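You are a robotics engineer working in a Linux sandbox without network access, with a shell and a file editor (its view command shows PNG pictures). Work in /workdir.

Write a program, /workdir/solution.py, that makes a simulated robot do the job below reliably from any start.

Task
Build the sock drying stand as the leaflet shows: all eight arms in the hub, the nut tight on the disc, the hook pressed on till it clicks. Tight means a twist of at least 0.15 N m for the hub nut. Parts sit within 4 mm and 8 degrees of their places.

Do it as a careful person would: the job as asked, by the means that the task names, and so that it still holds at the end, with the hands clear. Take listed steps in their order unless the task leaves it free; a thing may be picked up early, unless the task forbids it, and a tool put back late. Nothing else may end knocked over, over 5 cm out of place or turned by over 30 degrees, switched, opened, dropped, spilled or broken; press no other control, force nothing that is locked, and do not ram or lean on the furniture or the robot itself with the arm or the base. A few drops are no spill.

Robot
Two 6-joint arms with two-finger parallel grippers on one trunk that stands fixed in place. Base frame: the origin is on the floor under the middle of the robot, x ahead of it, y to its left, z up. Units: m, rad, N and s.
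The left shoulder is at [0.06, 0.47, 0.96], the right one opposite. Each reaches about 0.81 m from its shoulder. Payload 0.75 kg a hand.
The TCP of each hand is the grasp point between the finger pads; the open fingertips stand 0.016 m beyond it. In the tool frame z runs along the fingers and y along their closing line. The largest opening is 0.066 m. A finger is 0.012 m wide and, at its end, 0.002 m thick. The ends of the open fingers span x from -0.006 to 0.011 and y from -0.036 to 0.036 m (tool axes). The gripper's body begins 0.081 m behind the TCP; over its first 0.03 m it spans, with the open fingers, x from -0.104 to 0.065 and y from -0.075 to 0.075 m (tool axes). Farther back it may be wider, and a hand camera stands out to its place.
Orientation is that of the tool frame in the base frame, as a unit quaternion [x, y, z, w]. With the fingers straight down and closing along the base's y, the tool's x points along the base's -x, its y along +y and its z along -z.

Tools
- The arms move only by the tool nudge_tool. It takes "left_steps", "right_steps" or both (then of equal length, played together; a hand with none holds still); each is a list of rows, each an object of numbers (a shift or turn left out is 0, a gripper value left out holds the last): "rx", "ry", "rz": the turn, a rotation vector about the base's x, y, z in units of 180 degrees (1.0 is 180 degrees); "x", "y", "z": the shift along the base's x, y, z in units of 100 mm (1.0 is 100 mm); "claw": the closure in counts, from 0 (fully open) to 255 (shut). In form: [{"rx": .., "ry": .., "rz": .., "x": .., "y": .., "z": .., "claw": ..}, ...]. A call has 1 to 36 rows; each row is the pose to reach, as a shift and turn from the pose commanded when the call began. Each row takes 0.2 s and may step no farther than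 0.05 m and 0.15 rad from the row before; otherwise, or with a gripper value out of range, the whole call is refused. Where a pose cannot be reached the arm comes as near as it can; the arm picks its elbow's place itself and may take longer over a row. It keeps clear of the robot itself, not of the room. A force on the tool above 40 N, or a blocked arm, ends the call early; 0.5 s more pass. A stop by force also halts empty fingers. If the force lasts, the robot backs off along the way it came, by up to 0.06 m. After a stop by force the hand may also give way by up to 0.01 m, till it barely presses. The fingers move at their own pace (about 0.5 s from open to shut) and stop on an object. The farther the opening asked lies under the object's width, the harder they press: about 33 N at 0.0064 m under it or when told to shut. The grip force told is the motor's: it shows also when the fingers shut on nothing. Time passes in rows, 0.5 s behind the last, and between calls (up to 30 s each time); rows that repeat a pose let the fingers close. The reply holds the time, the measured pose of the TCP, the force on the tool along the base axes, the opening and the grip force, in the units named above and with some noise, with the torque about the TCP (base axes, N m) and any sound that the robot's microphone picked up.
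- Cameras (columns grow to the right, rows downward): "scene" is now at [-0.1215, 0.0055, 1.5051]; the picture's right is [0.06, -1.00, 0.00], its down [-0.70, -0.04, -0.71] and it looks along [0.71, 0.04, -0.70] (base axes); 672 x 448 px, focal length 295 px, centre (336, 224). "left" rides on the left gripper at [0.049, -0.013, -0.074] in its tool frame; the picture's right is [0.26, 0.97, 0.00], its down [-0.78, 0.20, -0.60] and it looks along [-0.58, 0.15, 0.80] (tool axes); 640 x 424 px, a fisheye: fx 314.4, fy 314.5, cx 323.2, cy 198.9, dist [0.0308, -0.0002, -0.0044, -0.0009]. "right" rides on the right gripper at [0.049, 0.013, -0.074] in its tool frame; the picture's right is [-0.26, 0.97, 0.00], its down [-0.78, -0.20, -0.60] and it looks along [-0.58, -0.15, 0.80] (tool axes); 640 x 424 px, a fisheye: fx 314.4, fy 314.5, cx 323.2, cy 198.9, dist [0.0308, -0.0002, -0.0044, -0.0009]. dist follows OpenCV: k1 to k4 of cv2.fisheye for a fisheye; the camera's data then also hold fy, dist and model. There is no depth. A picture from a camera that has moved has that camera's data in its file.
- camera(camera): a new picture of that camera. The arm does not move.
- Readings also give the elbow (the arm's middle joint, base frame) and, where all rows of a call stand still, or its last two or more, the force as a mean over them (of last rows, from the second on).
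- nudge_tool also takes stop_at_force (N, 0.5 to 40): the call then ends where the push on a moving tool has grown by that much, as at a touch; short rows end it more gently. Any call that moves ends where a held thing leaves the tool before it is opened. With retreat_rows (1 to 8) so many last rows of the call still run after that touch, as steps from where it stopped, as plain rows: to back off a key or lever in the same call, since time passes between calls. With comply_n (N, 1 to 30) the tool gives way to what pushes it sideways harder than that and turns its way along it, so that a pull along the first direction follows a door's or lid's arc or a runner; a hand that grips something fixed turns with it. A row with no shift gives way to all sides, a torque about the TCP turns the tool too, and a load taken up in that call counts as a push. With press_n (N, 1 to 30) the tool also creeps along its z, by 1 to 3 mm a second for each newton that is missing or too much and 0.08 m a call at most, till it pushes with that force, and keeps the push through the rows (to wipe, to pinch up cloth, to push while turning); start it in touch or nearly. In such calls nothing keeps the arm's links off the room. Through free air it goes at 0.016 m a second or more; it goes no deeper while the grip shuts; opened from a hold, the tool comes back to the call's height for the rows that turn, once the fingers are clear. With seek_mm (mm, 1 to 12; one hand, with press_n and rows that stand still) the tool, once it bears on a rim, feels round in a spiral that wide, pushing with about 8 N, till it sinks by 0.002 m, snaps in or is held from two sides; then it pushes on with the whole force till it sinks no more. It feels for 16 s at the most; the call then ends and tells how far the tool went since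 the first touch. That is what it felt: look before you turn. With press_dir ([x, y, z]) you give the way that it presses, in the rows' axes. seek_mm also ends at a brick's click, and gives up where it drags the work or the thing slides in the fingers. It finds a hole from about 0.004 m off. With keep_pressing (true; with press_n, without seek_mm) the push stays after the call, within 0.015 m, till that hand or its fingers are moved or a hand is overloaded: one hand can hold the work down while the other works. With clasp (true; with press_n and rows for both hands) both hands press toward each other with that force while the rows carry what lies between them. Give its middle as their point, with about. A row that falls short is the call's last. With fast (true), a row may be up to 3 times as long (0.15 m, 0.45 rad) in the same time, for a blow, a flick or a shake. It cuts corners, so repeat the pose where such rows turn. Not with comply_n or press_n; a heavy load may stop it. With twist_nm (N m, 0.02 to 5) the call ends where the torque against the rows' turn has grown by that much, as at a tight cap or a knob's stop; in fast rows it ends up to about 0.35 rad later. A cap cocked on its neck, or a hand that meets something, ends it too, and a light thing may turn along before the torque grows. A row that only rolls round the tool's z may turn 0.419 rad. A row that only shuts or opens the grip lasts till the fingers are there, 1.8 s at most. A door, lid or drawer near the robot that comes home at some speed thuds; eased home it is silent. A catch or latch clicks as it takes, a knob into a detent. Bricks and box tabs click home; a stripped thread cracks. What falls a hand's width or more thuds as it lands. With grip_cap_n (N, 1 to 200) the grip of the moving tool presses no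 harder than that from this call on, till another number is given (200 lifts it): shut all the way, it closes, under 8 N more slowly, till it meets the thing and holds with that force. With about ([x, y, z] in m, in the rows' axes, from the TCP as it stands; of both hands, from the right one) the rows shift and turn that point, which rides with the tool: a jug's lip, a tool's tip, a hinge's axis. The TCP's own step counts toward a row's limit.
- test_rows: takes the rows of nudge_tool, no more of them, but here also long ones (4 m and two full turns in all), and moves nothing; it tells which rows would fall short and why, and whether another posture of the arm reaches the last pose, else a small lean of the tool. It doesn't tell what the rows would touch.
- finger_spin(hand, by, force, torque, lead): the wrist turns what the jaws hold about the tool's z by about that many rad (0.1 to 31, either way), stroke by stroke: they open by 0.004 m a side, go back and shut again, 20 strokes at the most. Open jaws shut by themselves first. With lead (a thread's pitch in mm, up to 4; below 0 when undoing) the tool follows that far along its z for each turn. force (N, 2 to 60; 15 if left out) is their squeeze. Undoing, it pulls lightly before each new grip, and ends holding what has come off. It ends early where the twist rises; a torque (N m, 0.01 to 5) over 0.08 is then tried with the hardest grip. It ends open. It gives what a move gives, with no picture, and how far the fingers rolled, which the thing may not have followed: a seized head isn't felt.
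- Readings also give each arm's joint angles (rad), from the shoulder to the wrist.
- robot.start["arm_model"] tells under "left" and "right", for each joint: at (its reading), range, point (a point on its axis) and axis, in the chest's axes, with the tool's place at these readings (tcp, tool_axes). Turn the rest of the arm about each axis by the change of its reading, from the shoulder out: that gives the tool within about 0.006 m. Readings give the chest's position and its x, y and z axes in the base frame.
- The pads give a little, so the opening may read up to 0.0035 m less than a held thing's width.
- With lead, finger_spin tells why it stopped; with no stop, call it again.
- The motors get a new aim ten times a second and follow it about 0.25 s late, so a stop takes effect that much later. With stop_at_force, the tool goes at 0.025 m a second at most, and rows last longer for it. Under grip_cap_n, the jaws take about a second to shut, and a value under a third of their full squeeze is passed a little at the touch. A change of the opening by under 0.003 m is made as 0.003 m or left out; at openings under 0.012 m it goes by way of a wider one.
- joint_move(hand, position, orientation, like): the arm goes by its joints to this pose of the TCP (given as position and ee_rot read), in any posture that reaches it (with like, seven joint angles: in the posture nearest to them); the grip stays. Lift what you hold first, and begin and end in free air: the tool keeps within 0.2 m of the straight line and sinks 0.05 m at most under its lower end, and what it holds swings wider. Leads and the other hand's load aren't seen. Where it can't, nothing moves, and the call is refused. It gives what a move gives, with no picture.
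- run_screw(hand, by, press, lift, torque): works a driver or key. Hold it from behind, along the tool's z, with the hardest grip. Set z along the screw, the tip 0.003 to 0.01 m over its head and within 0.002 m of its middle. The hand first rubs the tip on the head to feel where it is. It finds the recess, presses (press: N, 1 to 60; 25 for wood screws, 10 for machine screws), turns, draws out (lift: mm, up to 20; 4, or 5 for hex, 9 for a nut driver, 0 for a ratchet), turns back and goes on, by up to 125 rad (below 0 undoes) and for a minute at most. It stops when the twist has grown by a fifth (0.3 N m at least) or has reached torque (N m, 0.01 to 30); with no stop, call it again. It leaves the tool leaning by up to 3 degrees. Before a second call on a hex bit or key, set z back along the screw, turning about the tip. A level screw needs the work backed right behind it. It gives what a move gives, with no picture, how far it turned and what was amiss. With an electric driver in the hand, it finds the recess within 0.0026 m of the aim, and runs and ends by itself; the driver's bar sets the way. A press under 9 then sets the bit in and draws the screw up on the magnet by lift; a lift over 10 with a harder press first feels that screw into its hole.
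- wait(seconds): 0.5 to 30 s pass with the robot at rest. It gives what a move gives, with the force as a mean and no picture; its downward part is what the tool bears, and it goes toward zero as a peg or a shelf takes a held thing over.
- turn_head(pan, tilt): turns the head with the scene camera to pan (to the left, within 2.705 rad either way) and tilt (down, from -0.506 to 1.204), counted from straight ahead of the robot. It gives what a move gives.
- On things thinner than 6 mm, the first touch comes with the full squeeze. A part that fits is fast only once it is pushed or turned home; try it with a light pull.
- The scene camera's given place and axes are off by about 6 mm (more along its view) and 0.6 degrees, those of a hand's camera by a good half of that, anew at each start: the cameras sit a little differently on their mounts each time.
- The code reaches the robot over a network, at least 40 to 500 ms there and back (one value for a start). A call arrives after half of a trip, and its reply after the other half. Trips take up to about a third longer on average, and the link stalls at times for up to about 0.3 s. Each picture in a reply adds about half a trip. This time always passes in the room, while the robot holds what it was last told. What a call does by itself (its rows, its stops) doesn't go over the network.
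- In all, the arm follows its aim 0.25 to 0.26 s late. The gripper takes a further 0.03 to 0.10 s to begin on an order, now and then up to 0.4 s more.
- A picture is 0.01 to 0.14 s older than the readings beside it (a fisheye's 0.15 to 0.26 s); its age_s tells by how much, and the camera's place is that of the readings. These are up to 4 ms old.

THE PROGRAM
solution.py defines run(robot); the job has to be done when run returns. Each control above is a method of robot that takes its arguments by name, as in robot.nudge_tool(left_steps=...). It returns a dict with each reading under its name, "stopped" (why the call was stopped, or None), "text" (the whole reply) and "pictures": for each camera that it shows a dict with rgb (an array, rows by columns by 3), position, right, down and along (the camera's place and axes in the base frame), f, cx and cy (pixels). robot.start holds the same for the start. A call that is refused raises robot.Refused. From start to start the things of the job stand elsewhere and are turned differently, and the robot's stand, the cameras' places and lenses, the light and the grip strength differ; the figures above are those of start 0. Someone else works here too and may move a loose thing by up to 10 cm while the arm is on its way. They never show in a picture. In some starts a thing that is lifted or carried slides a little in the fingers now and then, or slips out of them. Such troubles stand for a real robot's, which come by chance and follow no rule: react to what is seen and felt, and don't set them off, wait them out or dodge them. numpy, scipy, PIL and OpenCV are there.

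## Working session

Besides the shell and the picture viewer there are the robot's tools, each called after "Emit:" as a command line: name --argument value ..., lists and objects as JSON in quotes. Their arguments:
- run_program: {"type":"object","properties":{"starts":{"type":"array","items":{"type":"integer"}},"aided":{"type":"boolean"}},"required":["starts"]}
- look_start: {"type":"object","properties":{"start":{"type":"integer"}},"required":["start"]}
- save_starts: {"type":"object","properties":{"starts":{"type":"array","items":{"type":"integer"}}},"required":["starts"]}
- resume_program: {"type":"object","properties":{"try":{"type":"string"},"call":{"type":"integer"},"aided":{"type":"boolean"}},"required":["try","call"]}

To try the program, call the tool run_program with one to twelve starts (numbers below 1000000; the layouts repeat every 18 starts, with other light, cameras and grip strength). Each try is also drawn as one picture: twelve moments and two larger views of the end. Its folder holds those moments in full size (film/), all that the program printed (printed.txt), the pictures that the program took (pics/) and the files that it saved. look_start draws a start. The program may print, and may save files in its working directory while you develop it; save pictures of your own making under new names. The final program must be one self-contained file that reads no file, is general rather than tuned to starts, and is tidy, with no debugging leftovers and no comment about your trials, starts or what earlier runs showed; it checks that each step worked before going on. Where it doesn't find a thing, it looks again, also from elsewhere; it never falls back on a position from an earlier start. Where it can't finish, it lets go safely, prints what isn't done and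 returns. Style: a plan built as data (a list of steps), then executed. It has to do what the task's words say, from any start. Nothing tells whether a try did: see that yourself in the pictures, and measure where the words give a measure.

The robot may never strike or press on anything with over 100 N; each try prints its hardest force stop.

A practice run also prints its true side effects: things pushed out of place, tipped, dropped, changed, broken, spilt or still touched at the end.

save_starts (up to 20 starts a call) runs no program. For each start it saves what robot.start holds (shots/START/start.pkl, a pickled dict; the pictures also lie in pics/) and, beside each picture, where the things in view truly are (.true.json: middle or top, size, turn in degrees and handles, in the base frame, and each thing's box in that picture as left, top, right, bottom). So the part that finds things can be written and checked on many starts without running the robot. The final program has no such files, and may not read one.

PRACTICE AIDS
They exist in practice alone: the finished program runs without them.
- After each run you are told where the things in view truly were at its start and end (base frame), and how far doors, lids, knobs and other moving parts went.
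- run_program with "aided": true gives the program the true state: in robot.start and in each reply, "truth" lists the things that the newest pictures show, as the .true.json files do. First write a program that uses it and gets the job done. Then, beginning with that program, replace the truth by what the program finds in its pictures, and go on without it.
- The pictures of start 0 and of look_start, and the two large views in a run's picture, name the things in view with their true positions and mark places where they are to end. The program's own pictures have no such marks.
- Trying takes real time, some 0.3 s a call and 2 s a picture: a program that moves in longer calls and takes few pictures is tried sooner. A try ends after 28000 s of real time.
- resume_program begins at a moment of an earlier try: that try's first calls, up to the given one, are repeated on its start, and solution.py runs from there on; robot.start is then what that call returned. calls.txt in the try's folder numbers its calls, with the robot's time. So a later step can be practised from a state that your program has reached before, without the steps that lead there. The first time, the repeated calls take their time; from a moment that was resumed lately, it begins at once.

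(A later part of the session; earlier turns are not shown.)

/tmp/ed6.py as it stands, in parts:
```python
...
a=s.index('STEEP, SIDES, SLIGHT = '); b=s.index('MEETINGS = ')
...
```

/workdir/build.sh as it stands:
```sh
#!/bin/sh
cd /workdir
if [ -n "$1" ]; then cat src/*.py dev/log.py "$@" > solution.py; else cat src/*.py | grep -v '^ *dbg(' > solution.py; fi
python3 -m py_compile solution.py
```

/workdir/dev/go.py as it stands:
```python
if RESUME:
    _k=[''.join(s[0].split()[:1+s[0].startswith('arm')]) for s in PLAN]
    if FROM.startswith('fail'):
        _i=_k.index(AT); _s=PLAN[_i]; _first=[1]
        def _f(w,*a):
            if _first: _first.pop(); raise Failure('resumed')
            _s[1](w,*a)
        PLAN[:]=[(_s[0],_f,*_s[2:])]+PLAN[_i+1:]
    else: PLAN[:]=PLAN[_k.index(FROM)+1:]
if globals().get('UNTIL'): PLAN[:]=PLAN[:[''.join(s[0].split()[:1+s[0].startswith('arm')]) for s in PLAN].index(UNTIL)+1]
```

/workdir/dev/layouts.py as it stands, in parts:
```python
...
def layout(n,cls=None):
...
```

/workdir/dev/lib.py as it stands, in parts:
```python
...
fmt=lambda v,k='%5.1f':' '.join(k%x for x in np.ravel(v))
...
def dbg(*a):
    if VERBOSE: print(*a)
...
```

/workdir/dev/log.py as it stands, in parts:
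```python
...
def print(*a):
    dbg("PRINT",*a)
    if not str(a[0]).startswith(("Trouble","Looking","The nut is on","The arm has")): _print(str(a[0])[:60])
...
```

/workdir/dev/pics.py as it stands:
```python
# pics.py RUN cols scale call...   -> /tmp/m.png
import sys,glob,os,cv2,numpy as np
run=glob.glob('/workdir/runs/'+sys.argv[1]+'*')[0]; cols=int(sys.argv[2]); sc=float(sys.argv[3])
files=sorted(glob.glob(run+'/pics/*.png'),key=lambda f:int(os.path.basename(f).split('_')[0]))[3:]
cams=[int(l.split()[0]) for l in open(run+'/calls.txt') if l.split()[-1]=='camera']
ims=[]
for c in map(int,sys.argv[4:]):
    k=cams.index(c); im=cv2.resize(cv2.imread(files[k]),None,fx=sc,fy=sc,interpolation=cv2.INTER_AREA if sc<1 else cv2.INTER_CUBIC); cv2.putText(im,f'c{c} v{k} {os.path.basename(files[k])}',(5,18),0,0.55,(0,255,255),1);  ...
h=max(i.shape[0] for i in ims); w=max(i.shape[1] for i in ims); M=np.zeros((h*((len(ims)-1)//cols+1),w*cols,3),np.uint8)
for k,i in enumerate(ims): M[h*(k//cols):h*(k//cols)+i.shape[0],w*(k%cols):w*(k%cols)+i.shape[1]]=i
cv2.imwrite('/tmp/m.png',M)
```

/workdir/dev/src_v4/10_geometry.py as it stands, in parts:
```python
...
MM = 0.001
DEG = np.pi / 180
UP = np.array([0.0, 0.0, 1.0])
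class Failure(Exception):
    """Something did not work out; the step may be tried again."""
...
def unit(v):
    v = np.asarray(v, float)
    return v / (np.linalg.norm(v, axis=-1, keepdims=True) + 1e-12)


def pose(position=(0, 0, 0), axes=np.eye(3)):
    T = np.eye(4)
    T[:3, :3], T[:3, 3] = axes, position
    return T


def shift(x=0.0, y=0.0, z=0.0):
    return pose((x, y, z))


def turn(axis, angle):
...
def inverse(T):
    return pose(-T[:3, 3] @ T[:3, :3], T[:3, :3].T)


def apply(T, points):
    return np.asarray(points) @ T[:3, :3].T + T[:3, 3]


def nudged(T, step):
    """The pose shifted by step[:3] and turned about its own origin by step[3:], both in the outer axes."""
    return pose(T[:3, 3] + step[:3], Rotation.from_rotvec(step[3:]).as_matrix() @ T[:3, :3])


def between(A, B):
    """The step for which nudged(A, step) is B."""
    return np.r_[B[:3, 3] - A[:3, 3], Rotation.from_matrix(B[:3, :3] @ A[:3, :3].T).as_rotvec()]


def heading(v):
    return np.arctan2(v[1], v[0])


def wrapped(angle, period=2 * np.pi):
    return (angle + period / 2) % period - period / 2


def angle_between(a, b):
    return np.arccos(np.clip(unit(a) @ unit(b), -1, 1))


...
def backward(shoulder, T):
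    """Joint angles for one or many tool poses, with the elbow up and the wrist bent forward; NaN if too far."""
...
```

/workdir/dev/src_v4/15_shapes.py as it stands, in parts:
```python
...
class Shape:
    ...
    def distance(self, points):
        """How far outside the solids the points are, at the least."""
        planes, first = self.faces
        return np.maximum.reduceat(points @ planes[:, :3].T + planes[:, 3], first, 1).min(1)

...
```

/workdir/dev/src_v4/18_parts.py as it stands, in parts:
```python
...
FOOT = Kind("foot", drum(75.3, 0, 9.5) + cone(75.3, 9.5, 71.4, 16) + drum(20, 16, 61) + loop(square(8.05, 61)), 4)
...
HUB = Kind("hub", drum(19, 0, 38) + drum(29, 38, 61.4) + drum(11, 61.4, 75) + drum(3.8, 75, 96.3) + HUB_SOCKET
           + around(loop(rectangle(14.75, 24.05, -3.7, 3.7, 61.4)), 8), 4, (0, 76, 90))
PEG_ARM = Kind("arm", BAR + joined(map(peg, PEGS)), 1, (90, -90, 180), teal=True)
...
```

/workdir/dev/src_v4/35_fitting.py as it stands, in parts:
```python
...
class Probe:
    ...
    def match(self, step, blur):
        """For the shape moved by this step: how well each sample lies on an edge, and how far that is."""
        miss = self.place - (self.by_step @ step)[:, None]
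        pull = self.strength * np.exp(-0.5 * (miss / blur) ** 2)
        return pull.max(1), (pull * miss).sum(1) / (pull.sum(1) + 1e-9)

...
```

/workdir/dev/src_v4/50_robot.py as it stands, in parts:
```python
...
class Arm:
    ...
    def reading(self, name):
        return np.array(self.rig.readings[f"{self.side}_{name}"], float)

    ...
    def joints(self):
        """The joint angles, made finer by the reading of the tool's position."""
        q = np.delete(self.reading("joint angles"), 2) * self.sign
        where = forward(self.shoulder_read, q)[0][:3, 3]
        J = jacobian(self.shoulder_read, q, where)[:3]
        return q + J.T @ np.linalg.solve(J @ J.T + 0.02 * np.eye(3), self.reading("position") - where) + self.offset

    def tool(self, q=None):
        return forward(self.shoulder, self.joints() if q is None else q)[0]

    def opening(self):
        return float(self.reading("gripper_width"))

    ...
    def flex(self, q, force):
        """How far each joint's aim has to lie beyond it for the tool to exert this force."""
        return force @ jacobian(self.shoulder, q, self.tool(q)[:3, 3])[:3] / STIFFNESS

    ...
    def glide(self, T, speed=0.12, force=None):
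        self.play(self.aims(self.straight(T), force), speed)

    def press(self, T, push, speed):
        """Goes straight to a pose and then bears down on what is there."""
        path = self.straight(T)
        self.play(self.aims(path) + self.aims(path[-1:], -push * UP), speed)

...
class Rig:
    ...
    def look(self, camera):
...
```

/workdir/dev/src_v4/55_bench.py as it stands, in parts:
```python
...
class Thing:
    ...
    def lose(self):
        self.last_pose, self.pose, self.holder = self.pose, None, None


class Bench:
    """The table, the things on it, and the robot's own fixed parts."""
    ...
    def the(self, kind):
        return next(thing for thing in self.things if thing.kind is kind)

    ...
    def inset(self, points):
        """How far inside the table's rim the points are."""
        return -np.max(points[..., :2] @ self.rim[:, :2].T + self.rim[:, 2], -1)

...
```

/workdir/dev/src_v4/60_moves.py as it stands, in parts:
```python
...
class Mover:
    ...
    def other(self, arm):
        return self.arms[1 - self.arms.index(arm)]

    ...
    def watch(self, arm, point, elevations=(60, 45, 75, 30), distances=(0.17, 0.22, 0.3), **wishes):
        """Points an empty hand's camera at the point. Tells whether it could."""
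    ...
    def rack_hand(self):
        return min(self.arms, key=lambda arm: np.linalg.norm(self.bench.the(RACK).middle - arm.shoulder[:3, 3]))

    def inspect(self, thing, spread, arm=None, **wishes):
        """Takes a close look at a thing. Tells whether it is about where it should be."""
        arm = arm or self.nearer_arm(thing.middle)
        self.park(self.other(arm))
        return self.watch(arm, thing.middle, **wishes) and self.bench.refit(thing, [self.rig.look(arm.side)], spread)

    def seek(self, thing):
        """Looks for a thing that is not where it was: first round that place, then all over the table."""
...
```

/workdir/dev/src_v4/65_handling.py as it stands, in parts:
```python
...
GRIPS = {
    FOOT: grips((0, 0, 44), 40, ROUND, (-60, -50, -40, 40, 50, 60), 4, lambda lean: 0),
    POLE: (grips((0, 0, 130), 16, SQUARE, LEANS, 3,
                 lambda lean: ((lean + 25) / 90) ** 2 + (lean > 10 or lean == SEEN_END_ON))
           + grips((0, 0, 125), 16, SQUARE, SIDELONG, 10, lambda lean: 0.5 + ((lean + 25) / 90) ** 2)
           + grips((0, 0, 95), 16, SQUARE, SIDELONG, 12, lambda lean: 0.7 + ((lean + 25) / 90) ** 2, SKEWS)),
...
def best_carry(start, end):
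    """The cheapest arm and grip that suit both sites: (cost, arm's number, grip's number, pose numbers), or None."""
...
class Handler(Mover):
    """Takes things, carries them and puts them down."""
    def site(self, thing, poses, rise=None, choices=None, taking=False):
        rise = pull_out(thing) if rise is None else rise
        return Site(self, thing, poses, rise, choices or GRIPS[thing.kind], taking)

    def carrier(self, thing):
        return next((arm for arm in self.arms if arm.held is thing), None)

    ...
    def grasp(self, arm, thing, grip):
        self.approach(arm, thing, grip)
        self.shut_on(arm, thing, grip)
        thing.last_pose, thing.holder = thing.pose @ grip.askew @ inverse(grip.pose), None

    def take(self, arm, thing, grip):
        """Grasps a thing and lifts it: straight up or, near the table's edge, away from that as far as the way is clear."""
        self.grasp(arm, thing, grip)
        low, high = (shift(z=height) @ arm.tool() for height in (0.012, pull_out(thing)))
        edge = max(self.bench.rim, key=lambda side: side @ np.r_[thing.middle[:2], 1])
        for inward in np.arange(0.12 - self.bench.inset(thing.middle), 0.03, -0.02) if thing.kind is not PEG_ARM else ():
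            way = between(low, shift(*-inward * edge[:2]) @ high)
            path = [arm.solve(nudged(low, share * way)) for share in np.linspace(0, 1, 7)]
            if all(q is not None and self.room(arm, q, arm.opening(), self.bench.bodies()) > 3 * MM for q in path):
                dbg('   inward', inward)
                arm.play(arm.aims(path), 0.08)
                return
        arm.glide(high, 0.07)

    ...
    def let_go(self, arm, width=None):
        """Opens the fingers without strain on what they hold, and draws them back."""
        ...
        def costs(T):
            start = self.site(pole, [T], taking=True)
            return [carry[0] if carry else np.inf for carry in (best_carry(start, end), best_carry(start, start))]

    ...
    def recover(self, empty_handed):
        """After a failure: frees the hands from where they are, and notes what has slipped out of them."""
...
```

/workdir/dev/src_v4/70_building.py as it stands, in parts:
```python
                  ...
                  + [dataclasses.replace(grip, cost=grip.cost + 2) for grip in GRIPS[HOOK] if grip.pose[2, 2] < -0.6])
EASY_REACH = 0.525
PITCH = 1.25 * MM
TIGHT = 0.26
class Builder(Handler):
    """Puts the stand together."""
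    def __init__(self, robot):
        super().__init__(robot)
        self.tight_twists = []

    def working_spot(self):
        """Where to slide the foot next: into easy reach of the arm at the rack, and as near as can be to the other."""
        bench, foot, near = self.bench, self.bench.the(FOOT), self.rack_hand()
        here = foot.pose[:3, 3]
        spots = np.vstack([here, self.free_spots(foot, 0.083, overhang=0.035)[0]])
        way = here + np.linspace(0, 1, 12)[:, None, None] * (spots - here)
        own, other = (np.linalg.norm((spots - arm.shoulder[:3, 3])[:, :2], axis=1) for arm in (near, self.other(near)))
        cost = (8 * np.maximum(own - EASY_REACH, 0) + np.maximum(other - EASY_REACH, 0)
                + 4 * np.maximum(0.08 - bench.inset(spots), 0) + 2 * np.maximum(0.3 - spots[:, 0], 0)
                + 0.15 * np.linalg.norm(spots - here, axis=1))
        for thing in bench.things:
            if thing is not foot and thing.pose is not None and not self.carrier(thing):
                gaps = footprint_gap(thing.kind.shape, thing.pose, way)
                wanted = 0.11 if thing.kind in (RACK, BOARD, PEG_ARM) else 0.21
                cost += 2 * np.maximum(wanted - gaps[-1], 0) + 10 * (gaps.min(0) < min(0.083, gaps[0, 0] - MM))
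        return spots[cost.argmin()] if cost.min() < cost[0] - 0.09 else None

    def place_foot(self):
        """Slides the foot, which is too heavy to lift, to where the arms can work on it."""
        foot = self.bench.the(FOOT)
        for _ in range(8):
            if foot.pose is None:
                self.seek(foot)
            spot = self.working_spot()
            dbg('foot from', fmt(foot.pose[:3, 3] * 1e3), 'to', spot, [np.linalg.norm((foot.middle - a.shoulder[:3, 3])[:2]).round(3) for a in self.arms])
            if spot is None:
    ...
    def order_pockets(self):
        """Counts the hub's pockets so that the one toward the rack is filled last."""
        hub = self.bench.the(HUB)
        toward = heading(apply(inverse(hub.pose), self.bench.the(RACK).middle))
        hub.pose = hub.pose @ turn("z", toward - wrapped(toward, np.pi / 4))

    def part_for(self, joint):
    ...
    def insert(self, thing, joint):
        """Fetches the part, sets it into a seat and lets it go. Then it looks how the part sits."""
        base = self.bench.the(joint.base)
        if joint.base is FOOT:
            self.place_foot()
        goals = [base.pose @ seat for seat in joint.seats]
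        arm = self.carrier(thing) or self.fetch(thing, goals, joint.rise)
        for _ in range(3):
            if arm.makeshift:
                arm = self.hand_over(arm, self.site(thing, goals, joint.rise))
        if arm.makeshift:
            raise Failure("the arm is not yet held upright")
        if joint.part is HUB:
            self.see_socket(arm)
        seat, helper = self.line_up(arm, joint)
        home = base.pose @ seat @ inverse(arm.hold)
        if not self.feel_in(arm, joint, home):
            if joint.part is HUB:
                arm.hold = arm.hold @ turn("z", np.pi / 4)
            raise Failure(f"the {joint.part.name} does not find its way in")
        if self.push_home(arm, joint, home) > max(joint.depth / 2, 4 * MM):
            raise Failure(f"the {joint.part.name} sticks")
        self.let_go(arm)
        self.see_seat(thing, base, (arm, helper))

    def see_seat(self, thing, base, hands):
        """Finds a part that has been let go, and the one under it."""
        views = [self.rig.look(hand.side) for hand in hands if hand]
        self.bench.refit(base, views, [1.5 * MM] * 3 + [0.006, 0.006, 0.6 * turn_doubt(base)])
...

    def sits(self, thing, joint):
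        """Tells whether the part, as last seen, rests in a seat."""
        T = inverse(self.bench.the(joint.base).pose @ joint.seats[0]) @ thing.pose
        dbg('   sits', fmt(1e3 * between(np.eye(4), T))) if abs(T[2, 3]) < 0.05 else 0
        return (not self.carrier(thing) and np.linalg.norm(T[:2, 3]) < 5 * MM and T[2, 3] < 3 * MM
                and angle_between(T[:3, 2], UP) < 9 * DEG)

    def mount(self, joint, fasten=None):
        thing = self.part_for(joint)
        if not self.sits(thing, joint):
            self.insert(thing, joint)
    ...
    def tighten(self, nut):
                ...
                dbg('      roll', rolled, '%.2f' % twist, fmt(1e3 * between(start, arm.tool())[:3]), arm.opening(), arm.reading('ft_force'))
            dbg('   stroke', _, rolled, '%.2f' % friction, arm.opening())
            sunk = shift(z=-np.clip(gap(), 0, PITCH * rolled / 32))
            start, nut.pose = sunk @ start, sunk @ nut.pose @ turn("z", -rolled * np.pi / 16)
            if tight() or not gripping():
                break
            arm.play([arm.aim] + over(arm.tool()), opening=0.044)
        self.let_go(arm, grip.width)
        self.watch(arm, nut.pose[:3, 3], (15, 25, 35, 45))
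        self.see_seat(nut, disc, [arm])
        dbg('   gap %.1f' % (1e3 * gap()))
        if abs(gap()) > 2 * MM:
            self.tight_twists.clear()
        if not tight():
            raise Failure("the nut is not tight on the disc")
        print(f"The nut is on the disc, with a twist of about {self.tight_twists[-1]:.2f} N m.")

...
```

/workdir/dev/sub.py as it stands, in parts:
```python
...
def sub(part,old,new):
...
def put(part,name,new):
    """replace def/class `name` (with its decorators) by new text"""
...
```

```bash
cd /workdir && cat dev/foot.py; cat dev/layouts.py | head -30; grep -h "  sits" runs/04*/dbg.txt runs/05*/dbg.txt runs/03[5-9]*/dbg.txt | sed 's/.*sits//' | awk '($1^2+$2^2<64 && $3<8){n++; t=sqrt($4^2+$5^2); if(t>115||$3>2.2||$1^2+$2^2>9) print}END{print n}'
```

```text
# foot.py RUN : true foot place whenever it changes
exec(open('/workdir/dev/lib.py').read())
for r in sorted(glob.glob(f'/workdir/runs/{sys.argv[1]}*/log.pkl')):
    d=pickle.load(open(r,'rb')); last=None; out=[]; M=sorted((S['call'],k) for k,S in d['dump']['marks'].items())
    for v in d['views']:
        t=[t for t in v['truth'] or [] if t['name'].endswith('foot')]
        if t:
            x=np.r_[np.array(t[0]['centre'][:2])*1e3,t[0]['yaw']]
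            if last is not None and np.abs(x-last).max()>1.5: out.append(next((k for c,k in M if c>=v['call']),'')+':'+fmt(x-last,'%.0f').replace(' ',','))
            if last is None or np.abs(x-last).max()>1.5: last=x
    print(r.split('/')[-2],*out)
exec(open('/workdir/dev/lib.py').read())
NAMES={'sock stand foot':FOOT,'square pole':POLE,'sock stand hub':HUB,'peg arm':PEG_ARM,'locking disc':DISC,'hub nut':NUT,'sock stand hook':HOOK,'arm board':RACK,'hub board':BOARD,'sock stand leaflet':LEAFLET}
def true_things(n):
    out=[]
    for f in sorted(glob.glob(f'/workdir/shots/{n}/pics/*.true.json'))[::-1]:
        for t in json.load(open(f))['things']:
            if not any(t['name']==o['name'] and t['centre']==o['centre'] for o in out): out.append(t)
    return out
def layout(n,cls=None):
    class R: start=pickle.load(open(f'/workdir/shots/{n}/start.pkl','rb')); Refused=KeyError
    w=(cls or Builder)(R); b=w.bench; T=true_things(n)
    for t in T:
        k=NAMES.get(t['name'])
        if not k: continue
        th=next(x for x in b.things if x.kind is k and x.pose is None); R_=turn('z',t['yaw']*DEG)
        if k in (RACK,BOARD,LEAFLET): th.pose=tp(t)
        else: th.pose=pose(t['centre'])@R_@turn('x',t['tilt']*DEG if t['tilt']>30 else 0)@pose(-k.shape.ball[0])
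    b.height=b.the(FOOT).pose[2,3]
    if b.the(BOARD).pose is None and b.the(POLE).pose is not None: b.the(BOARD).pose=b.the(POLE).pose@inverse(CUP)
    if b.the(RACK).pose is None: b.the(RACK).pose=[x for x in b.things if x.kind is PEG_ARM][0].pose@inverse(RACK_SLOTS[0])
    f=f'/tmp/rim{n}.npy'
    if not os.path.exists(f):
        v=View('scene',R.start['pictures']['scene'])
        for a in w.arms: v.screens+=[(s,U,0.004) for s,U in a.bodies()]
        try: np.save(f,Relief([v]).table_top(b.height,b.the(FOOT).middle))
        except Exception as e: print(n,e); np.save(f,np.array([[.3,-.7],[.3,.6],[.9,.6],[.9,-.7]]))
    rim=np.load(f); b.rim=ConvexHull(rim).equations; b.rimpts=rim
    return w
def topdown(w,extra=(),s=330):
    im=np.full((int(0.95*s),int(1.3*s),3),255,np.uint8); P=lambda p:np.c_[(0.65-np.array(p)[...,1].ravel())*s,(0.95-np.array(p)[...,0].ravel())*s].astype(np.int32)
   0.3   1.9   1.1 121.1  81.8  -0.9
   0.9   1.8  -0.4  99.9  59.1   2.0
  -3.1   0.4   1.5  59.2  66.0  -5.4
   0.4   0.1   1.5  89.3  77.7   4.0
  -3.8   0.5   1.0  64.5  78.9  -0.4
   0.7   1.4   1.4  99.7  72.1  -4.9
  -2.7   1.9  -0.2 103.9  39.1 -11.3
  -3.5   2.3  -0.6 104.8  34.6   2.6
  -0.5   1.1   1.2  87.6  76.7   8.8
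  -3.2   1.7  -0.2  76.3  29.7  -5.1
  -3.4   2.2  -0.6 105.0  15.5 -14.8
  -2.2   2.4  -1.3 104.9  38.9   1.1
479
```

```bash
cd /workdir && python3 - <<'E'
import sys; sys.path.insert(0,'dev')
from sub import *
put('70_','sits','''
    def sits(self, thing, joint):
        """Tells whether the part, as last seen, rests in a seat.

        How an arm leans to a side is hard to see, but a pocket that it is down in leaves it no room for that."""
        T = inverse(self.bench.the(joint.base).pose @ joint.seats[0]) @ thing.pose
        dbg('   sits', fmt(1e3 * between(np.eye(4), T))) if abs(T[2, 3]) < 0.05 else 0
        lean = angle_between(T[:3, 2] * [1, 0.25 if thing.kind is PEG_ARM else 1, 1], UP)
        return not self.carrier(thing) and np.linalg.norm(T[:2, 3]) < 5 * MM and T[2, 3] < 3 * MM and lean < 9 * DEG
''')
sub('70_','''        self.see_seat(thing, base, (arm, helper))

''','''        self.see_seat(thing, base, (arm, helper))
        if not self.sits(thing, joint) and self.watch(arm, thing.pose[:3, 3], FROM_THE_SIDE):
            self.see_seat(thing, base, (arm, helper))

''')
sub('70_','self.watch(arm, nut.pose[:3, 3], (15, 25, 35, 45))','self.watch(arm, nut.pose[:3, 3], FROM_THE_SIDE)')
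sub('70_','EASY_REACH = 0.525\n','FROM_THE_SIDE = (15, 25, 35, 45)\nEASY_REACH = 0.525\n')
sub('70_','        self.tight_twists = []\n','        self.tight_twists, self.slid_from = [], np.zeros(3)\n')
sub('70_','''        """Where to slide the foot next: into easy reach of the arm at the rack, and as near as can be to the other."""
''','''        """Where to slide the foot next: into easy reach of the arm at the rack, and as near as can be to the other.

        None if it stands well enough, or nearly so and the last slide has not moved it."""
''')
sub('70_','''        return spots[cost.argmin()] if cost.min() < cost[0] - 0.09 else None
''','''        best = spots[1 + cost[1:].argmin()]
        stalled = np.linalg.norm(here - self.slid_from) < 0.01 and np.linalg.norm(best - here) < 0.05
        return None if bench.inset(here) > 0.033 and (stalled or cost[0] < cost.min() + 0.09) else best
''')
put('70_','place_foot','''
    def sliding_grip(self, foot, step):
        """The arm and the grip for sliding the foot by this step: in reach all the way, with a pad behind the foot."""
        choices = [dataclasses.replace(grip, cost=2 - 2 * (unit(step[:3]) @ (foot.pose @ grip.pose)[:3, 1]) ** 2)
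                   for grip in GRIPS[FOOT]]
        path = [nudged(foot.pose, share * step) for share in np.linspace(0, 1, 9)]
        start, end, between_them = (self.site(foot, poses, 0, choices) for poses in (path[:1], path[-1:], path))
        end.costs = between_them.costs.max(2, keepdims=True)
        end.costs[self.arms.index(self.other(self.rack_hand()))] += 0.7
        carry = best_carry(start, end)
        if not carry:
            raise Failure("no grip suits the foot")
        return self.arms[carry[1]], choices[carry[2]]

    def place_foot(self):
        """Slides the foot, which is too heavy to lift, to where the arms can work on it."""
        foot = self.bench.the(FOOT)
        for _ in range(8):
            if foot.pose is None:
                self.seek(foot)
            spot = self.working_spot()
            dbg('foot from', fmt(foot.pose[:3, 3] * 1e3), 'to', spot, [np.linalg.norm((foot.middle - a.shoulder[:3, 3])[:2]).round(3) for a in self.arms], 'inset %.0f' % (1e3 * self.bench.inset(foot.middle)))
            if spot is None:
                foot.holder = FOOT
                return
            self.recover(empty_handed=True)
            outward = spot - self.rack_hand().shoulder[:3, 3]
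            twist = wrapped(heading(outward) + np.pi / 8 - heading(foot.pose[:3, 0]), np.pi / 4)
            arm, grip = self.sliding_grip(foot, np.r_[spot - foot.pose[:3, 3], twist * UP])
            self.grasp(arm, foot, grip)
            self.slid_from = foot.pose[:3, 3]
            way = spot - self.slid_from
            with contextlib.suppress(Failure):
                self.drag(arm, way * min(1, 0.13 / (1 + grip.cost) / np.linalg.norm(way)), twist)
            self.let_go(arm, grip.width)
            foot.pose = shift(*foot.pose[:2, 3], self.bench.height) @ turn("z", heading(foot.pose[:3, 0]))
            if not self.inspect(foot, [9 * MM, 9 * MM, MM, 0.004, 0.004, 0.15], arm):
                foot.lose()
        raise Failure("the foot does not slide to its place")
''')
put('70_','drag','''
    def drag(self, arm, way, twist):
        """Draws the held thing along the table, with as much pull as it takes.

        Should it suddenly slide freely, the soft arm springs ahead. Even then it is to stay clear of the table's edge."""
        start, whole, pull = arm.tool(), np.r_[way[:2], 0, twist * UP], 10.0
        for _ in range(25):
            q, here = arm.joints(), arm.tool()[:3, 3]
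            left = (start[:3, 3] + whole[:3] - here) * [1, 1, 0]
            sprung = arm.tool(q + arm.flex(q, pull * unit(left)))[:3, 3]
            stride = min(0.035, 0.8 * np.linalg.norm(left))
            if self.bench.inset(here + left) < self.bench.inset(here) + 0.005:
                stride = min(stride, self.bench.inset(sprung) - 0.026)
            if stride < 0.006 or left @ way < 0 or pull > 30:
                return
            T = nudged(start, whole * np.clip(1 - (np.linalg.norm(left) - stride) / np.linalg.norm(way), 0, 1))
            T[:2, 3] = (here + stride * unit(left))[:2]
            arm.glide(T, 0.09, pull * unit(left))
            lag = stride - (arm.tool()[:3, 3] - here) @ unit(left)
            dbg('   drag', '%.1f' % pull, fmt(left * 1e3), 'lag %.1f' % (lag * 1e3), fmt(between(T, arm.tool()) * 1e3), arm.reading('ft_force'), arm.opening())
            pull += np.clip(300 * lag, -4, 4) + 1.4 * (lag > 0.8 * stride)
''')
sub('65_','''    def take(self, arm, thing, grip):
''','''    def ease_out(self, arm, hub):
        """Draws the held arm just out of the hub. If the hub comes along, both are put back."""
        start = arm.tool()
        arm.glide(shift(z=0.022) @ start, 0.03)
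        views, spread = [self.rig.look(arm.side)], [1.5 * MM] * 3 + [0.02] * 3
        stayed, risen = (self.bench.match(hub, T @ inverse(start) @ hub.pose, views, spread) for T in (start, arm.tool()))
        if risen.merit > stayed.merit:
            arm.press(start, 6, 0.03)
            self.let_go(arm)
            raise Failure("the arm jams in the hub")

    def take(self, arm, thing, grip):
''')
sub('65_','''        edge = max(self.bench.rim, key''','''        hub = self.bench.the(HUB)
        if thing.kind is PEG_ARM and HUB.shape.distance(apply(inverse(hub.pose) @ thing.pose, [-0.017 * UP])) < 2 * MM:
            self.ease_out(arm, hub)
        edge = max(self.bench.rim, key''')
E
cat > dev/t63.py <<'E'
exec(open('/workdir/dev/layouts.py').read())
VERBOSE=False
for n in range(18):
    w=layout(n); foot=w.bench.the(FOOT); out=[]
    for _ in range(6):
        spot=w.working_spot()
        if spot is None: break
        outward = spot - w.rack_hand().shoulder[:3, 3]
        twist = wrapped(heading(outward) + np.pi / 8 - heading(foot.pose[:3, 0]), np.pi / 4)
        way=spot-foot.pose[:3,3]
        try: arm,grip=w.sliding_grip(foot,np.r_[way,twist*UP])
        except Failure as f: out.append(str(f)); break
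        way=way*min(1,0.13/(1+grip.cost)/np.linalg.norm(way)); w.slid_from=foot.pose[:3,3]
        for s in np.linspace(1,0,30):
            P=nudged(foot.pose,s*np.r_[way,twist*UP]); q=backward(arm.shoulder,P@grip.pose)
            if w.bench.inset(arm.tool(q+arm.flex(q,10*unit(way)))[:3,3])>0.026: break
        foot.pose=P; out.append('%s c%.1f %.0f'%(arm.side[0],grip.cost,1e3*s*np.linalg.norm(way)))
    print(n,out,'inset %.0f'%(1e3*w.bench.inset(foot.middle)),fmt([np.linalg.norm((foot.middle - a.shoulder[:3, 3])[:2]) for a in w.arms],'%.3f'))
E
time python3 dev/t63.py
```

```text
0 ['r c0.1 118', 'l c0.0 52'] inset 52 0.529 0.634
1 ['l c0.0 130', 'l c0.0 31'] inset 79 0.523 0.673
2 ['r c1.0 66', 'l c0.4 79'] inset 77 0.546 0.528
3 ['l c0.2 90'] inset 82 0.522 0.557
4 ['l c0.0 130'] inset 84 0.525 0.585
5 [] inset 161 0.460 0.729
6 ['r c0.0 129', 'r c0.0 61'] inset 58 0.577 0.565
7 ['l c0.9 68'] inset 105 0.475 0.609
8 ['l c0.3 101', 'l c0.1 18'] inset 82 0.522 0.605
9 ['l c0.0 115'] inset 82 0.523 0.582
10 ['l c0.3 101', 'l c0.2 39'] inset 81 0.522 0.573
11 ['l c0.0 129', 'l c0.2 31'] inset 84 0.525 0.559
12 ['l c0.2 66'] inset 84 0.523 0.532
13 ['r c0.7 76', 'r c0.6 80'] inset 60 0.525 0.559
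14 ['r c0.0 125'] inset 85 0.527 0.608
15 ['r c0.8 74', 'l c0.6 79', 'l c0.1 20'] inset 82 0.526 0.544
16 ['l c0.0 124', 'l c0.0 43'] inset 82 0.525 0.608
17 ['l c0.2 109'] inset 131 0.527 0.578
real	0m8.801s
user	0m13.310s
sys	0m0.290s
```

```bash
cd /workdir && python3 - <<'E'
import sys; sys.path.insert(0,'dev')
from sub import *
sub('70_','''        best = spots[1 + cost[1:].argmin()]
''','''        cost[0] += bench.inset(here) < 0.033
        best = spots[cost.argmin()]
''')
sub('70_','''None if bench.inset(here) > 0.033 and (stalled or cost[0] < cost.min() + 0.09) else best''','''None if stalled or cost[0] < cost.min() + 0.09 else best''')
sub('70_','start, end, between_them = (','start, end, passed = (')
sub('70_','between_them.costs','passed.costs')
E
cat > dev/jam.py <<'E'
_insert=Builder.insert; _n=[]
def _insert_again(self,thing,joint):
    _insert(self,thing,joint)
    if thing.kind is PEG_ARM and thing not in _n:
        _n.append(thing); dbg('TEST again',len(_n))
        try: _insert(self,thing,joint)
        finally: _roll[:]=[0.2*(-1)**len(_n)] if len(_n) in (1,2) else []
Builder.insert=_insert_again
_roll=[]; _approach=Handler.approach; _refit=Bench.refit
def _rolled(self,thing,views,spread,frame=None,wider=None):
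    found=_refit(self,thing,views,spread,frame,wider)
    if found and _roll and thing in _n and len(views)==1: thing.pose=thing.pose@shift(z=0.008)@turn('x',_roll.pop())@shift(z=-0.008); dbg('TEST rolled')
    return found
Bench.refit=_rolled
UNTIL='arm4'
E
./build.sh dev/jam.py dev/go.py
```

```text
(no output)
```

Emit:
run_program --starts '[89,90,42,1026,68,1028]' --aided true

```text
start 89: the program ran to its end; ended at 669 s after 427 calls; force stops 0; side effects: none; picture: runs/057_start89/film.png
truly, at the start (base frame, m): sock stand foot middle [0.448, 0.078, 0.774], turned -37.0 degrees; square pole middle [0.506, -0.307, 0.826], turned -86.0 degrees; sock stand hub middle [0.448, -0.194, 0.8], turned -51.0 degrees; peg arm middle [0.282, 0.406, 0.787], turned -94.0 degrees; peg arm middle [0.318, 0.403, 0.787], turned -94.0 degrees; peg arm middle [0.354, 0.401, 0.787], turned -94.0 degrees; peg arm middle [0.389, 0.398, 0.787], turned -94.0 degrees; peg arm middle [0.425, 0.395, 0.787], turned -94.0 degrees; peg arm middle [0.461, 0.393, 0.787], turned -94.0 degrees; peg arm middle [0.497, 0.39, 0.787], turned -94.0 degrees; peg arm middle [0.533, 0.388, 0.787], turned -94.0 degrees; locking disc middle [0.293, -0.324, 0.756], turned 159.0 degrees; hub nut middle [0.249, -0.19, 0.758], turned -161.0 degrees; sock stand hook middle [0.398, -0.282, 0.758], turned 127.0 degrees; arm board middle [0.407, 0.392, 0.774], turned -94.0 degrees; hub board middle [0.413, -0.269, 0.757], turned -86.0 degrees
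truly, at the end (base frame, m): sock stand foot middle [0.37, 0.059, 0.774], turned -46.0 degrees; square pole middle [0.37, 0.059, 0.834], turned -136.0 degrees; sock stand hub middle [0.37, 0.059, 0.92], turned -45.0 degrees; peg arm middle [0.276, 0.405, 0.787], turned -93.0 degrees; peg arm middle [0.313, 0.117, 0.913], turned 135.0 degrees; peg arm middle [0.427, 0.002, 0.913], turned -45.0 degrees; peg arm middle [0.313, 0.003, 0.913], turned -135.0 degrees; peg arm middle [0.427, 0.116, 0.914], turned 45.0 degrees; peg arm middle [0.456, 0.394, 0.787], turned -93.0 degrees; peg arm middle [0.491, 0.392, 0.787], turned -93.0 degrees; peg arm middle [0.527, 0.39, 0.787], turned -93.0 degrees; locking disc middle [0.291, -0.323, 0.756], turned 159.0 degrees; hub nut middle [0.249, -0.19, 0.758], turned -161.0 degrees; sock stand hook middle [0.396, -0.282, 0.758], turned 127.0 degrees; arm board middle [0.401, 0.393, 0.774], turned -93.0 degrees
The stand is built.

start 90: the program ran to its end; ended at 610 s after 376 calls; force stops 0; side effects: none; picture: runs/057_start90/film.png
truly, at the start (base frame, m): sock stand foot middle [0.56, 0.008, 0.773], turned 132.0 degrees; square pole middle [0.604, -0.385, 0.826], turned -95.0 degrees; sock stand hub middle [0.504, -0.329, 0.799], turned 64.0 degrees; peg arm middle [0.436, 0.252, 0.787], turned -82.0 degrees; peg arm middle [0.471, 0.257, 0.787], turned -82.0 degrees; peg arm middle [0.507, 0.262, 0.787], turned -82.0 degrees; peg arm middle [0.542, 0.267, 0.787], turned -82.0 degrees; peg arm middle [0.578, 0.273, 0.787], turned -82.0 degrees; peg arm middle [0.614, 0.278, 0.787], turned -82.0 degrees; peg arm middle [0.649, 0.283, 0.787], turned -82.0 degrees; peg arm middle [0.685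, 0.288, 0.787], turned -82.0 degrees; locking disc middle [0.667, -0.381, 0.748], turned 37.0 degrees; hub nut middle [0.426, -0.396, 0.765], turned 64.0 degrees; sock stand hook middle [0.344, -0.323, 0.749], turned -111.0 degrees; arm board middle [0.561, 0.266, 0.774], turned -82.0 degrees
truly, at the end (base frame, m): sock stand foot middle [0.398, 0.067, 0.773], turned 144.0 degrees; square pole middle [0.398, 0.067, 0.834], turned -36.0 degrees; sock stand hub middle [0.398, 0.067, 0.919], turned 144.0 degrees; peg arm middle [0.318, 0.055, 0.913], turned -171.0 degrees; peg arm middle [0.385, 0.147, 0.913], turned 99.0 degrees; peg arm middle [0.503, 0.263, 0.787], turned -82.0 degrees; peg arm middle [0.539, 0.268, 0.787], turned -82.0 degrees; peg arm middle [0.411, -0.012, 0.913], turned -81.0 degrees; peg arm middle [0.478, 0.081, 0.913], turned 9.0 degrees; peg arm middle [0.646, 0.284, 0.787], turned -82.0 degrees; peg arm middle [0.681, 0.289, 0.787], turned -82.0 degrees; locking disc middle [0.667, -0.381, 0.748], turned 37.0 degrees; hub nut middle [0.426, -0.396, 0.765], turned 64.0 degrees; sock stand hook middle [0.344, -0.323, 0.749], turned -111.0 degrees
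The stand is built.

start 42: the program ran to its end; ended at 1050 s after 530 calls; force stops 1, the hardest at 52 N; side effects: none; picture: runs/057_start42/film.png
truly, at the start (base frame, m): sock stand foot middle [0.571, -0.045, 0.767], turned -135.0 degrees; square pole middle [0.638, -0.423, 0.82], turned -77.0 degrees; sock stand hub middle [0.615, -0.351, 0.794], turned -104.0 degrees; peg arm middle [0.417, 0.183, 0.781], turned -80.0 degrees; peg arm middle [0.452, 0.189, 0.781], turned -80.0 degrees; peg arm middle [0.488, 0.195, 0.781], turned -80.0 degrees; peg arm middle [0.523, 0.202, 0.781], turned -80.0 degrees; peg arm middle [0.559, 0.208, 0.781], turned -80.0 degrees; peg arm middle [0.594, 0.214, 0.781], turned -80.0 degrees; peg arm middle [0.63, 0.22, 0.781], turned -80.0 degrees; peg arm middle [0.665, 0.227, 0.781], turned -80.0 degrees; locking disc middle [0.468, -0.353, 0.75], turned 155.0 degrees; hub nut middle [0.369, -0.394, 0.751], turned -21.0 degrees; sock stand hook middle [0.54, -0.337, 0.752], turned 108.0 degrees; hub board middle [0.54, -0.399, 0.751], turned -77.0 degrees; arm board middle [0.542, 0.201, 0.768], turned -80.0 degrees
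truly, at the end (base frame, m): sock stand foot middle [0.35, 0.021, 0.767], turned -152.0 degrees; square pole middle [0.35, 0.022, 0.828], turned -62.0 degrees; sock stand hub middle [0.35, 0.021, 0.914], turned 28.0 degrees; peg arm middle [0.272, 0.045, 0.907], turned 163.0 degrees; peg arm middle [0.448, 0.193, 0.781], turned -80.0 degrees; peg arm middle [0.373, 0.099, 0.907], turned 73.0 degrees; peg arm middle [0.516, 0.204, 0.781], turned -83.0 degrees; peg arm middle [0.326, -0.056, 0.907], turned -107.0 degrees; peg arm middle [0.427, -0.002, 0.907], turned -17.0 degrees; peg arm middle [0.626, 0.223, 0.781], turned -80.0 degrees; peg arm middle [0.661, 0.229, 0.781], turned -80.0 degrees; locking disc middle [0.467, -0.353, 0.75], turned 155.0 degrees; hub nut middle [0.369, -0.394, 0.751], turned -21.0 degrees; sock stand hook middle [0.54, -0.337, 0.752], turned 108.0 degrees
The stand is built.

start 1026: the program ran to its end; ended at 930 s after 497 calls; force stops 0; side effects: none; picture: runs/057_start1026/film.png
truly, at the start (base frame, m): sock stand foot middle [0.56, 0.007, 0.775], turned 132.0 degrees; square pole middle [0.603, -0.385, 0.827], turned -96.0 degrees; sock stand hub middle [0.504, -0.329, 0.801], turned 64.0 degrees; peg arm middle [0.436, 0.251, 0.788], turned -82.0 degrees; peg arm middle [0.471, 0.257, 0.788], turned -82.0 degrees; peg arm middle [0.507, 0.262, 0.788], turned -82.0 degrees; peg arm middle [0.543, 0.267, 0.788], turned -82.0 degrees; peg arm middle [0.578, 0.272, 0.788], turned -82.0 degrees; peg arm middle [0.614, 0.278, 0.788], turned -82.0 degrees; peg arm middle [0.649, 0.283, 0.788], turned -82.0 degrees; peg arm middle [0.685, 0.288, 0.788], turned -82.0 degrees; locking disc middle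 [0.667, -0.381, 0.749], turned 37.0 degrees; hub nut middle [0.426, -0.396, 0.767], turned 64.0 degrees; sock stand hook middle [0.344, -0.323, 0.751], turned -111.0 degrees; hub board middle [0.518, -0.331, 0.758], turned -96.0 degrees
truly, at the end (base frame, m): sock stand foot middle [0.418, 0.055, 0.775], turned 116.0 degrees; square pole middle [0.418, 0.055, 0.835], turned -154.0 degrees; sock stand hub middle [0.418, 0.055, 0.921], turned 26.0 degrees; peg arm middle [0.345, 0.019, 0.914], turned -154.0 degrees; peg arm middle [0.382, 0.128, 0.914], turned 116.0 degrees; peg arm middle [0.505, 0.263, 0.788], turned -82.0 degrees; peg arm middle [0.541, 0.268, 0.788], turned -82.0 degrees; peg arm middle [0.453, -0.017, 0.914], turned -64.0 degrees; peg arm middle [0.49, 0.091, 0.914], turned 26.0 degrees; peg arm middle [0.648, 0.284, 0.788], turned -82.0 degrees; peg arm middle [0.683, 0.289, 0.788], turned -82.0 degrees; locking disc middle [0.667, -0.381, 0.749], turned 37.0 degrees; hub nut middle [0.425, -0.396, 0.767], turned 63.0 degrees; sock stand hook middle [0.344, -0.323, 0.751], turned -111.0 degrees
The stand is built.

start 68: the program ran to its end; ended at 2226 s after 851 calls; force stops 0; side effects: sa pole on the floor; sa arm0 on the floor; picture: runs/057_start68/film.png
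truly, at the start (base frame, m): sock stand foot middle [0.494, 0.004, 0.768], turned 47.0 degrees; square pole middle [0.544, -0.379, 0.821], turned -97.0 degrees; sock stand hub middle [0.305, -0.255, 0.786], turned -11.0 degrees; peg arm middle [0.393, 0.269, 0.782], turned -98.0 degrees; peg arm middle [0.429, 0.264, 0.782], turned -98.0 degrees; peg arm middle [0.465, 0.259, 0.782], turned -98.0 degrees; peg arm middle [0.5, 0.253, 0.782], turned -98.0 degrees; peg arm middle [0.536, 0.248, 0.782], turned -98.0 degrees; peg arm middle [0.572, 0.243, 0.782], turned -98.0 degrees; peg arm middle [0.607, 0.238, 0.782], turned -98.0 degrees; peg arm middle [0.643, 0.232, 0.782], turned -98.0 degrees; locking disc middle [0.49, -0.263, 0.751], turned 36.0 degrees; hub nut middle [0.614, -0.335, 0.752], turned 73.0 degrees; sock stand hook middle [0.56, -0.271, 0.752], turned -3.0 degrees; arm board middle [0.518, 0.247, 0.769], turned -98.0 degrees; hub board middle [0.46, -0.324, 0.752], turned -97.0 degrees
truly, at the end (base frame, m): sock stand foot middle [0.541, -0.196, 0.757], turned 154.0 degrees; square pole middle [0.478, -1.133, 0.001], turned 43.0 degrees; sock stand hub middle [0.508, -0.509, 0.767], turned 162.0 degrees; peg arm middle [-0.375, -0.904, -0.003], turned 8.0 degrees; peg arm middle [0.429, 0.264, 0.782], turned -98.0 degrees; peg arm middle [0.583, -0.537, 0.752], turned -18.0 degrees; peg arm middle [0.5, 0.254, 0.782], turned -98.0 degrees; peg arm middle [0.535, 0.248, 0.782], turned -98.0 degrees; peg arm middle [0.571, 0.243, 0.782], turned -98.0 degrees; peg arm middle [0.607, 0.238, 0.782], turned -98.0 degrees; peg arm middle [0.642, 0.233, 0.782], turned -98.0 degrees; locking disc middle [0.454, -0.275, 0.751], turned 40.0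 degrees; hub nut middle [0.614, -0.335, 0.752], turned 73.0 degrees; sock stand hook middle [0.506, -0.278, 0.751], turned -1.0 degrees
Not done: arm 2 into the hub; arm 3 into the hub; arm 4 into

start 1028: the program ran to its end; ended at 857 s after 473 calls; force stops 0; side effects: none; picture: runs/057_start1028/film.png
truly, at the start (base frame, m): sock stand foot middle [0.437, -0.096, 0.767], turned 158.0 degrees; square pole middle [0.483, -0.408, 0.82], turned -96.0 degrees; sock stand hub middle [0.562, -0.318, 0.785], turned -78.0 degrees; peg arm middle [0.33, 0.186, 0.781], turned -70.0 degrees; peg arm middle [0.364, 0.198, 0.781], turned -70.0 degrees; peg arm middle [0.398, 0.21, 0.781], turned -70.0 degrees; peg arm middle [0.432, 0.222, 0.781], turned -70.0 degrees; peg arm middle [0.466, 0.234, 0.781], turned -70.0 degrees; peg arm middle [0.5, 0.246, 0.781], turned -70.0 degrees; peg arm middle [0.534, 0.259, 0.781], turned -70.0 degrees; peg arm middle [0.568, 0.271, 0.781], turned -70.0 degrees; locking disc middle [0.558, -0.417, 0.742], turned -85.0 degrees; hub nut middle [0.398, -0.346, 0.759], turned 164.0 degrees; sock stand hook middle [0.244, -0.402, 0.743], turned 21.0 degrees; arm board middle [0.45, 0.224, 0.768], turned -70.0 degrees; hub board middle [0.398, -0.354, 0.751], turned -96.0 degrees
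truly, at the end (base frame, m): sock stand foot middle [0.321, -0.018, 0.767], turned -168.0 degrees; square pole middle [0.321, -0.018, 0.828], turned 102.0 degrees; sock stand hub middle [0.321, -0.018, 0.913], turned 12.0 degrees; peg arm middle [0.277, -0.086, 0.907], turned -123.0 degrees; peg arm middle [0.253, 0.026, 0.907], turned 147.0 degrees; peg arm middle [0.389, -0.062, 0.907], turned -33.0 degrees; peg arm middle [0.365, 0.05, 0.908], turned 57.0 degrees; peg arm middle [0.464, 0.236, 0.781], turned -71.0 degrees; peg arm middle [0.498, 0.248, 0.781], turned -71.0 degrees; peg arm middle [0.532, 0.26, 0.781], turned -71.0 degrees; peg arm middle [0.566, 0.272, 0.781], turned -71.0 degrees; locking disc middle [0.558, -0.417, 0.742], turned -85.0 degrees; hub nut middle [0.395, -0.346, 0.759], turned 163.0 degrees; sock stand hook middle [0.241, -0.401, 0.744], turned 19.0 degrees; hub board middle [0.395, -0.354, 0.751], turned -97.0 degrees
The stand is built.
```

```bash
cd /workdir; for d in runs/057*; do echo "== $d"; grep -E "foot from|Trouble|TEST|slipped|CRASH" $d/dbg.txt | sed 's/  */ /g; s/np.float64//g' | cut -c1-150 | head -28; done
```

```text
== runs/057_start1026
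[68 v30 105s] foot from 564.3 11.2 744.3 to [0.4 0.07 0.7443] [0.682, 0.698] inset 223
[83 v32 160s] foot from 492.6 27.8 744.4 to [0.4 0.07 0.7443] [0.618, 0.66] inset 150
[97 v34 182s] foot from 421.4 57.8 744.4 to None [0.548, 0.64] inset 77
[97 v34 182s] foot from 421.4 57.8 744.4 to None [0.548, 0.64] inset 77
[209 v58 402s] TEST again 1
[266 v73 500s] TEST again 2
[269 v74 509s] TEST rolled
[281 v75 527s] PRINT Trouble with 'arm 2 into the hub': the arm jams in the hub.
[283 v76 528s] TEST rolled
[293 v77 544s] PRINT Trouble with 'arm 2 into the hub': the arm jams in the hub.
[304 v78 558s] PRINT Trouble with 'arm 2 into the hub': the fingers did not close on the arm.
[353 v92 665s] TEST again 3
[410 v107 760s] TEST again 4
[423 v109 782s] PRINT Trouble with 'arm 4 into the hub': the arm jams in the hub.
[425 v110 783s] PRINT Trouble with 'arm 4 into the hub': the arm is not where it was.
== runs/057_start1028
[68 v30 101s] foot from 436.4 -97.1 737.4 to [0.3 0. 0.7366] [0.682, 0.53] inset 210
[81 v32 154s] foot from 380.2 -79.4 736.7 to [0.3 0.005 0.7366] [0.637, 0.506] inset 152
[95 v34 181s] foot from 334.4 -36.1 736.6 to [0.3 0.005 0.7366] [0.577, 0.514] inset 102
[108 v36 201s] foot from 301.6 8.1 736.5 to None [0.523, 0.536] inset 65
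[108 v36 201s] foot from 301.6 8.1 736.5 to None [0.523, 0.536] inset 65
[213 v60 393s] TEST again 1
[268 v75 483s] TEST again 2
[271 v76 494s] TEST rolled
[281 v77 508s] PRINT Trouble with 'arm 2 into the hub': the arm jams in the hub.
[283 v78 509s] TEST rolled
[291 v78 520s] PRINT Trouble with 'arm 2 into the hub': the fingers did not close on the arm.
[339 v97 649s] PRINT Trouble with 'arm 3 into the hub': the hub is not where it was.
[372 v101 703s] PRINT Trouble with 'arm 3 into the hub': the arm does not find its way in.
[395 v107 736s] TEST again 3
[459 v122 825s] TEST again 4
[472 v124 851s] PRINT Trouble with 'arm 4 into the hub': the arm jams in the hub.
== runs/057_start42
[68 v30 113s] foot from 570.5 -49.3 736.7 to [ 0.385 -0.005 0.7366] [0.729, 0.662] inset 243
[85 v32 174s] foot from 433.1 -23.7 736.7 to [ 0.385 -0.005 0.7366] [0.62, 0.582] inset 104
[99 v34 199s] foot from 383.0 -13.7 736.7 to None [0.583, 0.559] inset 54
[99 v34 199s] foot from 383.0 -13.7 736.7 to None [0.583, 0.559] inset 54
[139 v40 267s] PRINT Trouble with 'pole into the foot': the pole does not find its way in.
[141 v40 270s] foot from 383.9 -13.6 737.9 to None [0.583, 0.56] inset 55
[249 v63 479s] TEST again 1
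[313 v78 591s] TEST again 2
[316 v79 606s] TEST rolled
[326 v80 623s] PRINT Trouble with 'arm 2 into the hub': the arm jams in the hub.
[359 v87 677s] TEST again 3
[362 v88 687s] TEST rolled
[374 v89 706s] PRINT Trouble with 'arm 3 into the hub': the arm jams in the hub.
[386 v91 724s] PRINT Trouble with 'arm 3 into the hub': the arm jams in the hub.
[395 v92 736s] PRINT Trouble with 'arm 3 into the hub': the fingers did not close on the arm.
[424 v104 825s] PRINT Trouble with 'arm 3 into the hub': stopped in row 12 (left hand): the force on the tool passed its limit at 52 N (the readings a
[453 v112 897s] PRINT Trouble with 'arm 4 into the hub': stopped in row 9 (left hand): the held thing left the tool; the commanded pose is now the mea
[455 v112 899s] PRINT The arm has slipped.
[513 v126 1016s] TEST again 4
[527 v128 1041s] PRINT Trouble with 'arm 4 into the hub': the arm jams in the hub.
== runs/057_start68
[68 v30 92s] foot from 493.1 7.0 738.0 to [0.38 0.055 0.7377] [0.633, 0.643] inset 198
[83 v32 147s] foot from 368.3 37.5 737.2 to None [0.531, 0.593] inset 71
[83 v32 147s] foot from 368.3 37.5 737.2 to None [0.531, 0.593] inset 71
[192 v56 327s] TEST again 1
[252 v71 403s] TEST again 2
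[256 v72 422s] TEST rolled
[267 v73 436s] PRINT Trouble with 'arm 2 into the hub': the arm jams in the hub.
[269 v74 437s] TEST rolled
[278 v74 447s] PRINT Trouble with 'arm 2 into the hub': the fingers did not close on the arm.
[302 v85 515s] PRINT Trouble with 'arm 2 into the hub': the arm is not where it was.
[365 v112 674s] PRINT Trouble with 'arm 2 into the hub': the foot is nowhere to be seen.
[427 v139 874s] PRINT Trouble with 'arm 2 into the hub': the foot is nowhere to be seen.
[487 v166 1056s] PRINT Trouble with 'arm 2 into the hub': the foot is nowhere to be seen.
[547 v193 1241s] PRINT Trouble with 'arm 2 into the hub': the foot is nowhere to be seen.
[608 v220 1431s] PRINT Trouble with 'arm 2 into the hub': the foot is nowhere to be seen.
[669 v247 1622s] PRINT Trouble with 'arm 2 into the hub': the foot is nowhere to be seen.
[729 v274 1804s] PRINT Trouble with 'arm 2 into the hub': the foot is nowhere to be seen.
[790 v301 2001s] PRINT Trouble with 'arm 2 into the hub': the foot is nowhere to be seen.
[850 v328 2192s] PRINT Trouble with 'arm 2 into the hub': the foot is nowhere to be seen.
== runs/057_start89
[68 v30 91s] foot from 446.5 82.3 744.5 to [0.325 0.025 0.7443] [0.549, 0.676] inset 233
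[82 v32 142s] foot from 368.6 62.0 743.9 to None [0.514, 0.616] inset 156
[82 v32 142s] foot from 368.6 62.0 743.9 to None [0.514, 0.616] inset 156
[193 v56 340s] TEST again 1
[252 v71 413s] TEST again 2
[255 v72 420s] TEST rolled
[265 v73 432s] PRINT Trouble with 'arm 2 into the hub': the arm jams in the hub.
[267 v74 433s] TEST rolled
[279 v75 449s] PRINT Trouble with 'arm 2 into the hub': the arm jams in the hub.
[288 v76 458s] PRINT Trouble with 'arm 2 into the hub': the fingers did not close on the arm.
[339 v93 547s] TEST again 3
[396 v108 626s] TEST again 4
== runs/057_start90
[68 v30 96s] foot from 563.7 11.6 742.8 to [0.4 0.07 0.7427] [0.681, 0.697] inset 218
[82 v32 150s] foot from 487.3 36.5 742.9 to [0.4 0.07 0.7427] [0.609, 0.663] inset 139
[97 v34 171s] foot from 401.0 70.8 743.0 to None [0.525, 0.639] inset 50
[97 v34 171s] foot from 401.0 70.8 743.0 to None [0.525, 0.639] inset 50
[198 v58 352s] TEST again 1
[258 v73 435s] TEST again 2
[262 v74 447s] TEST rolled
[272 v75 461s] PRINT Trouble with 'arm 2 into the hub': the arm jams in the hub.
[299 v82 499s] TEST again 3
[302 v83 507s] TEST rolled
[312 v84 521s] PRINT Trouble with 'arm 3 into the hub': the arm jams in the hub.
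[343 v91 562s] TEST again 4
```

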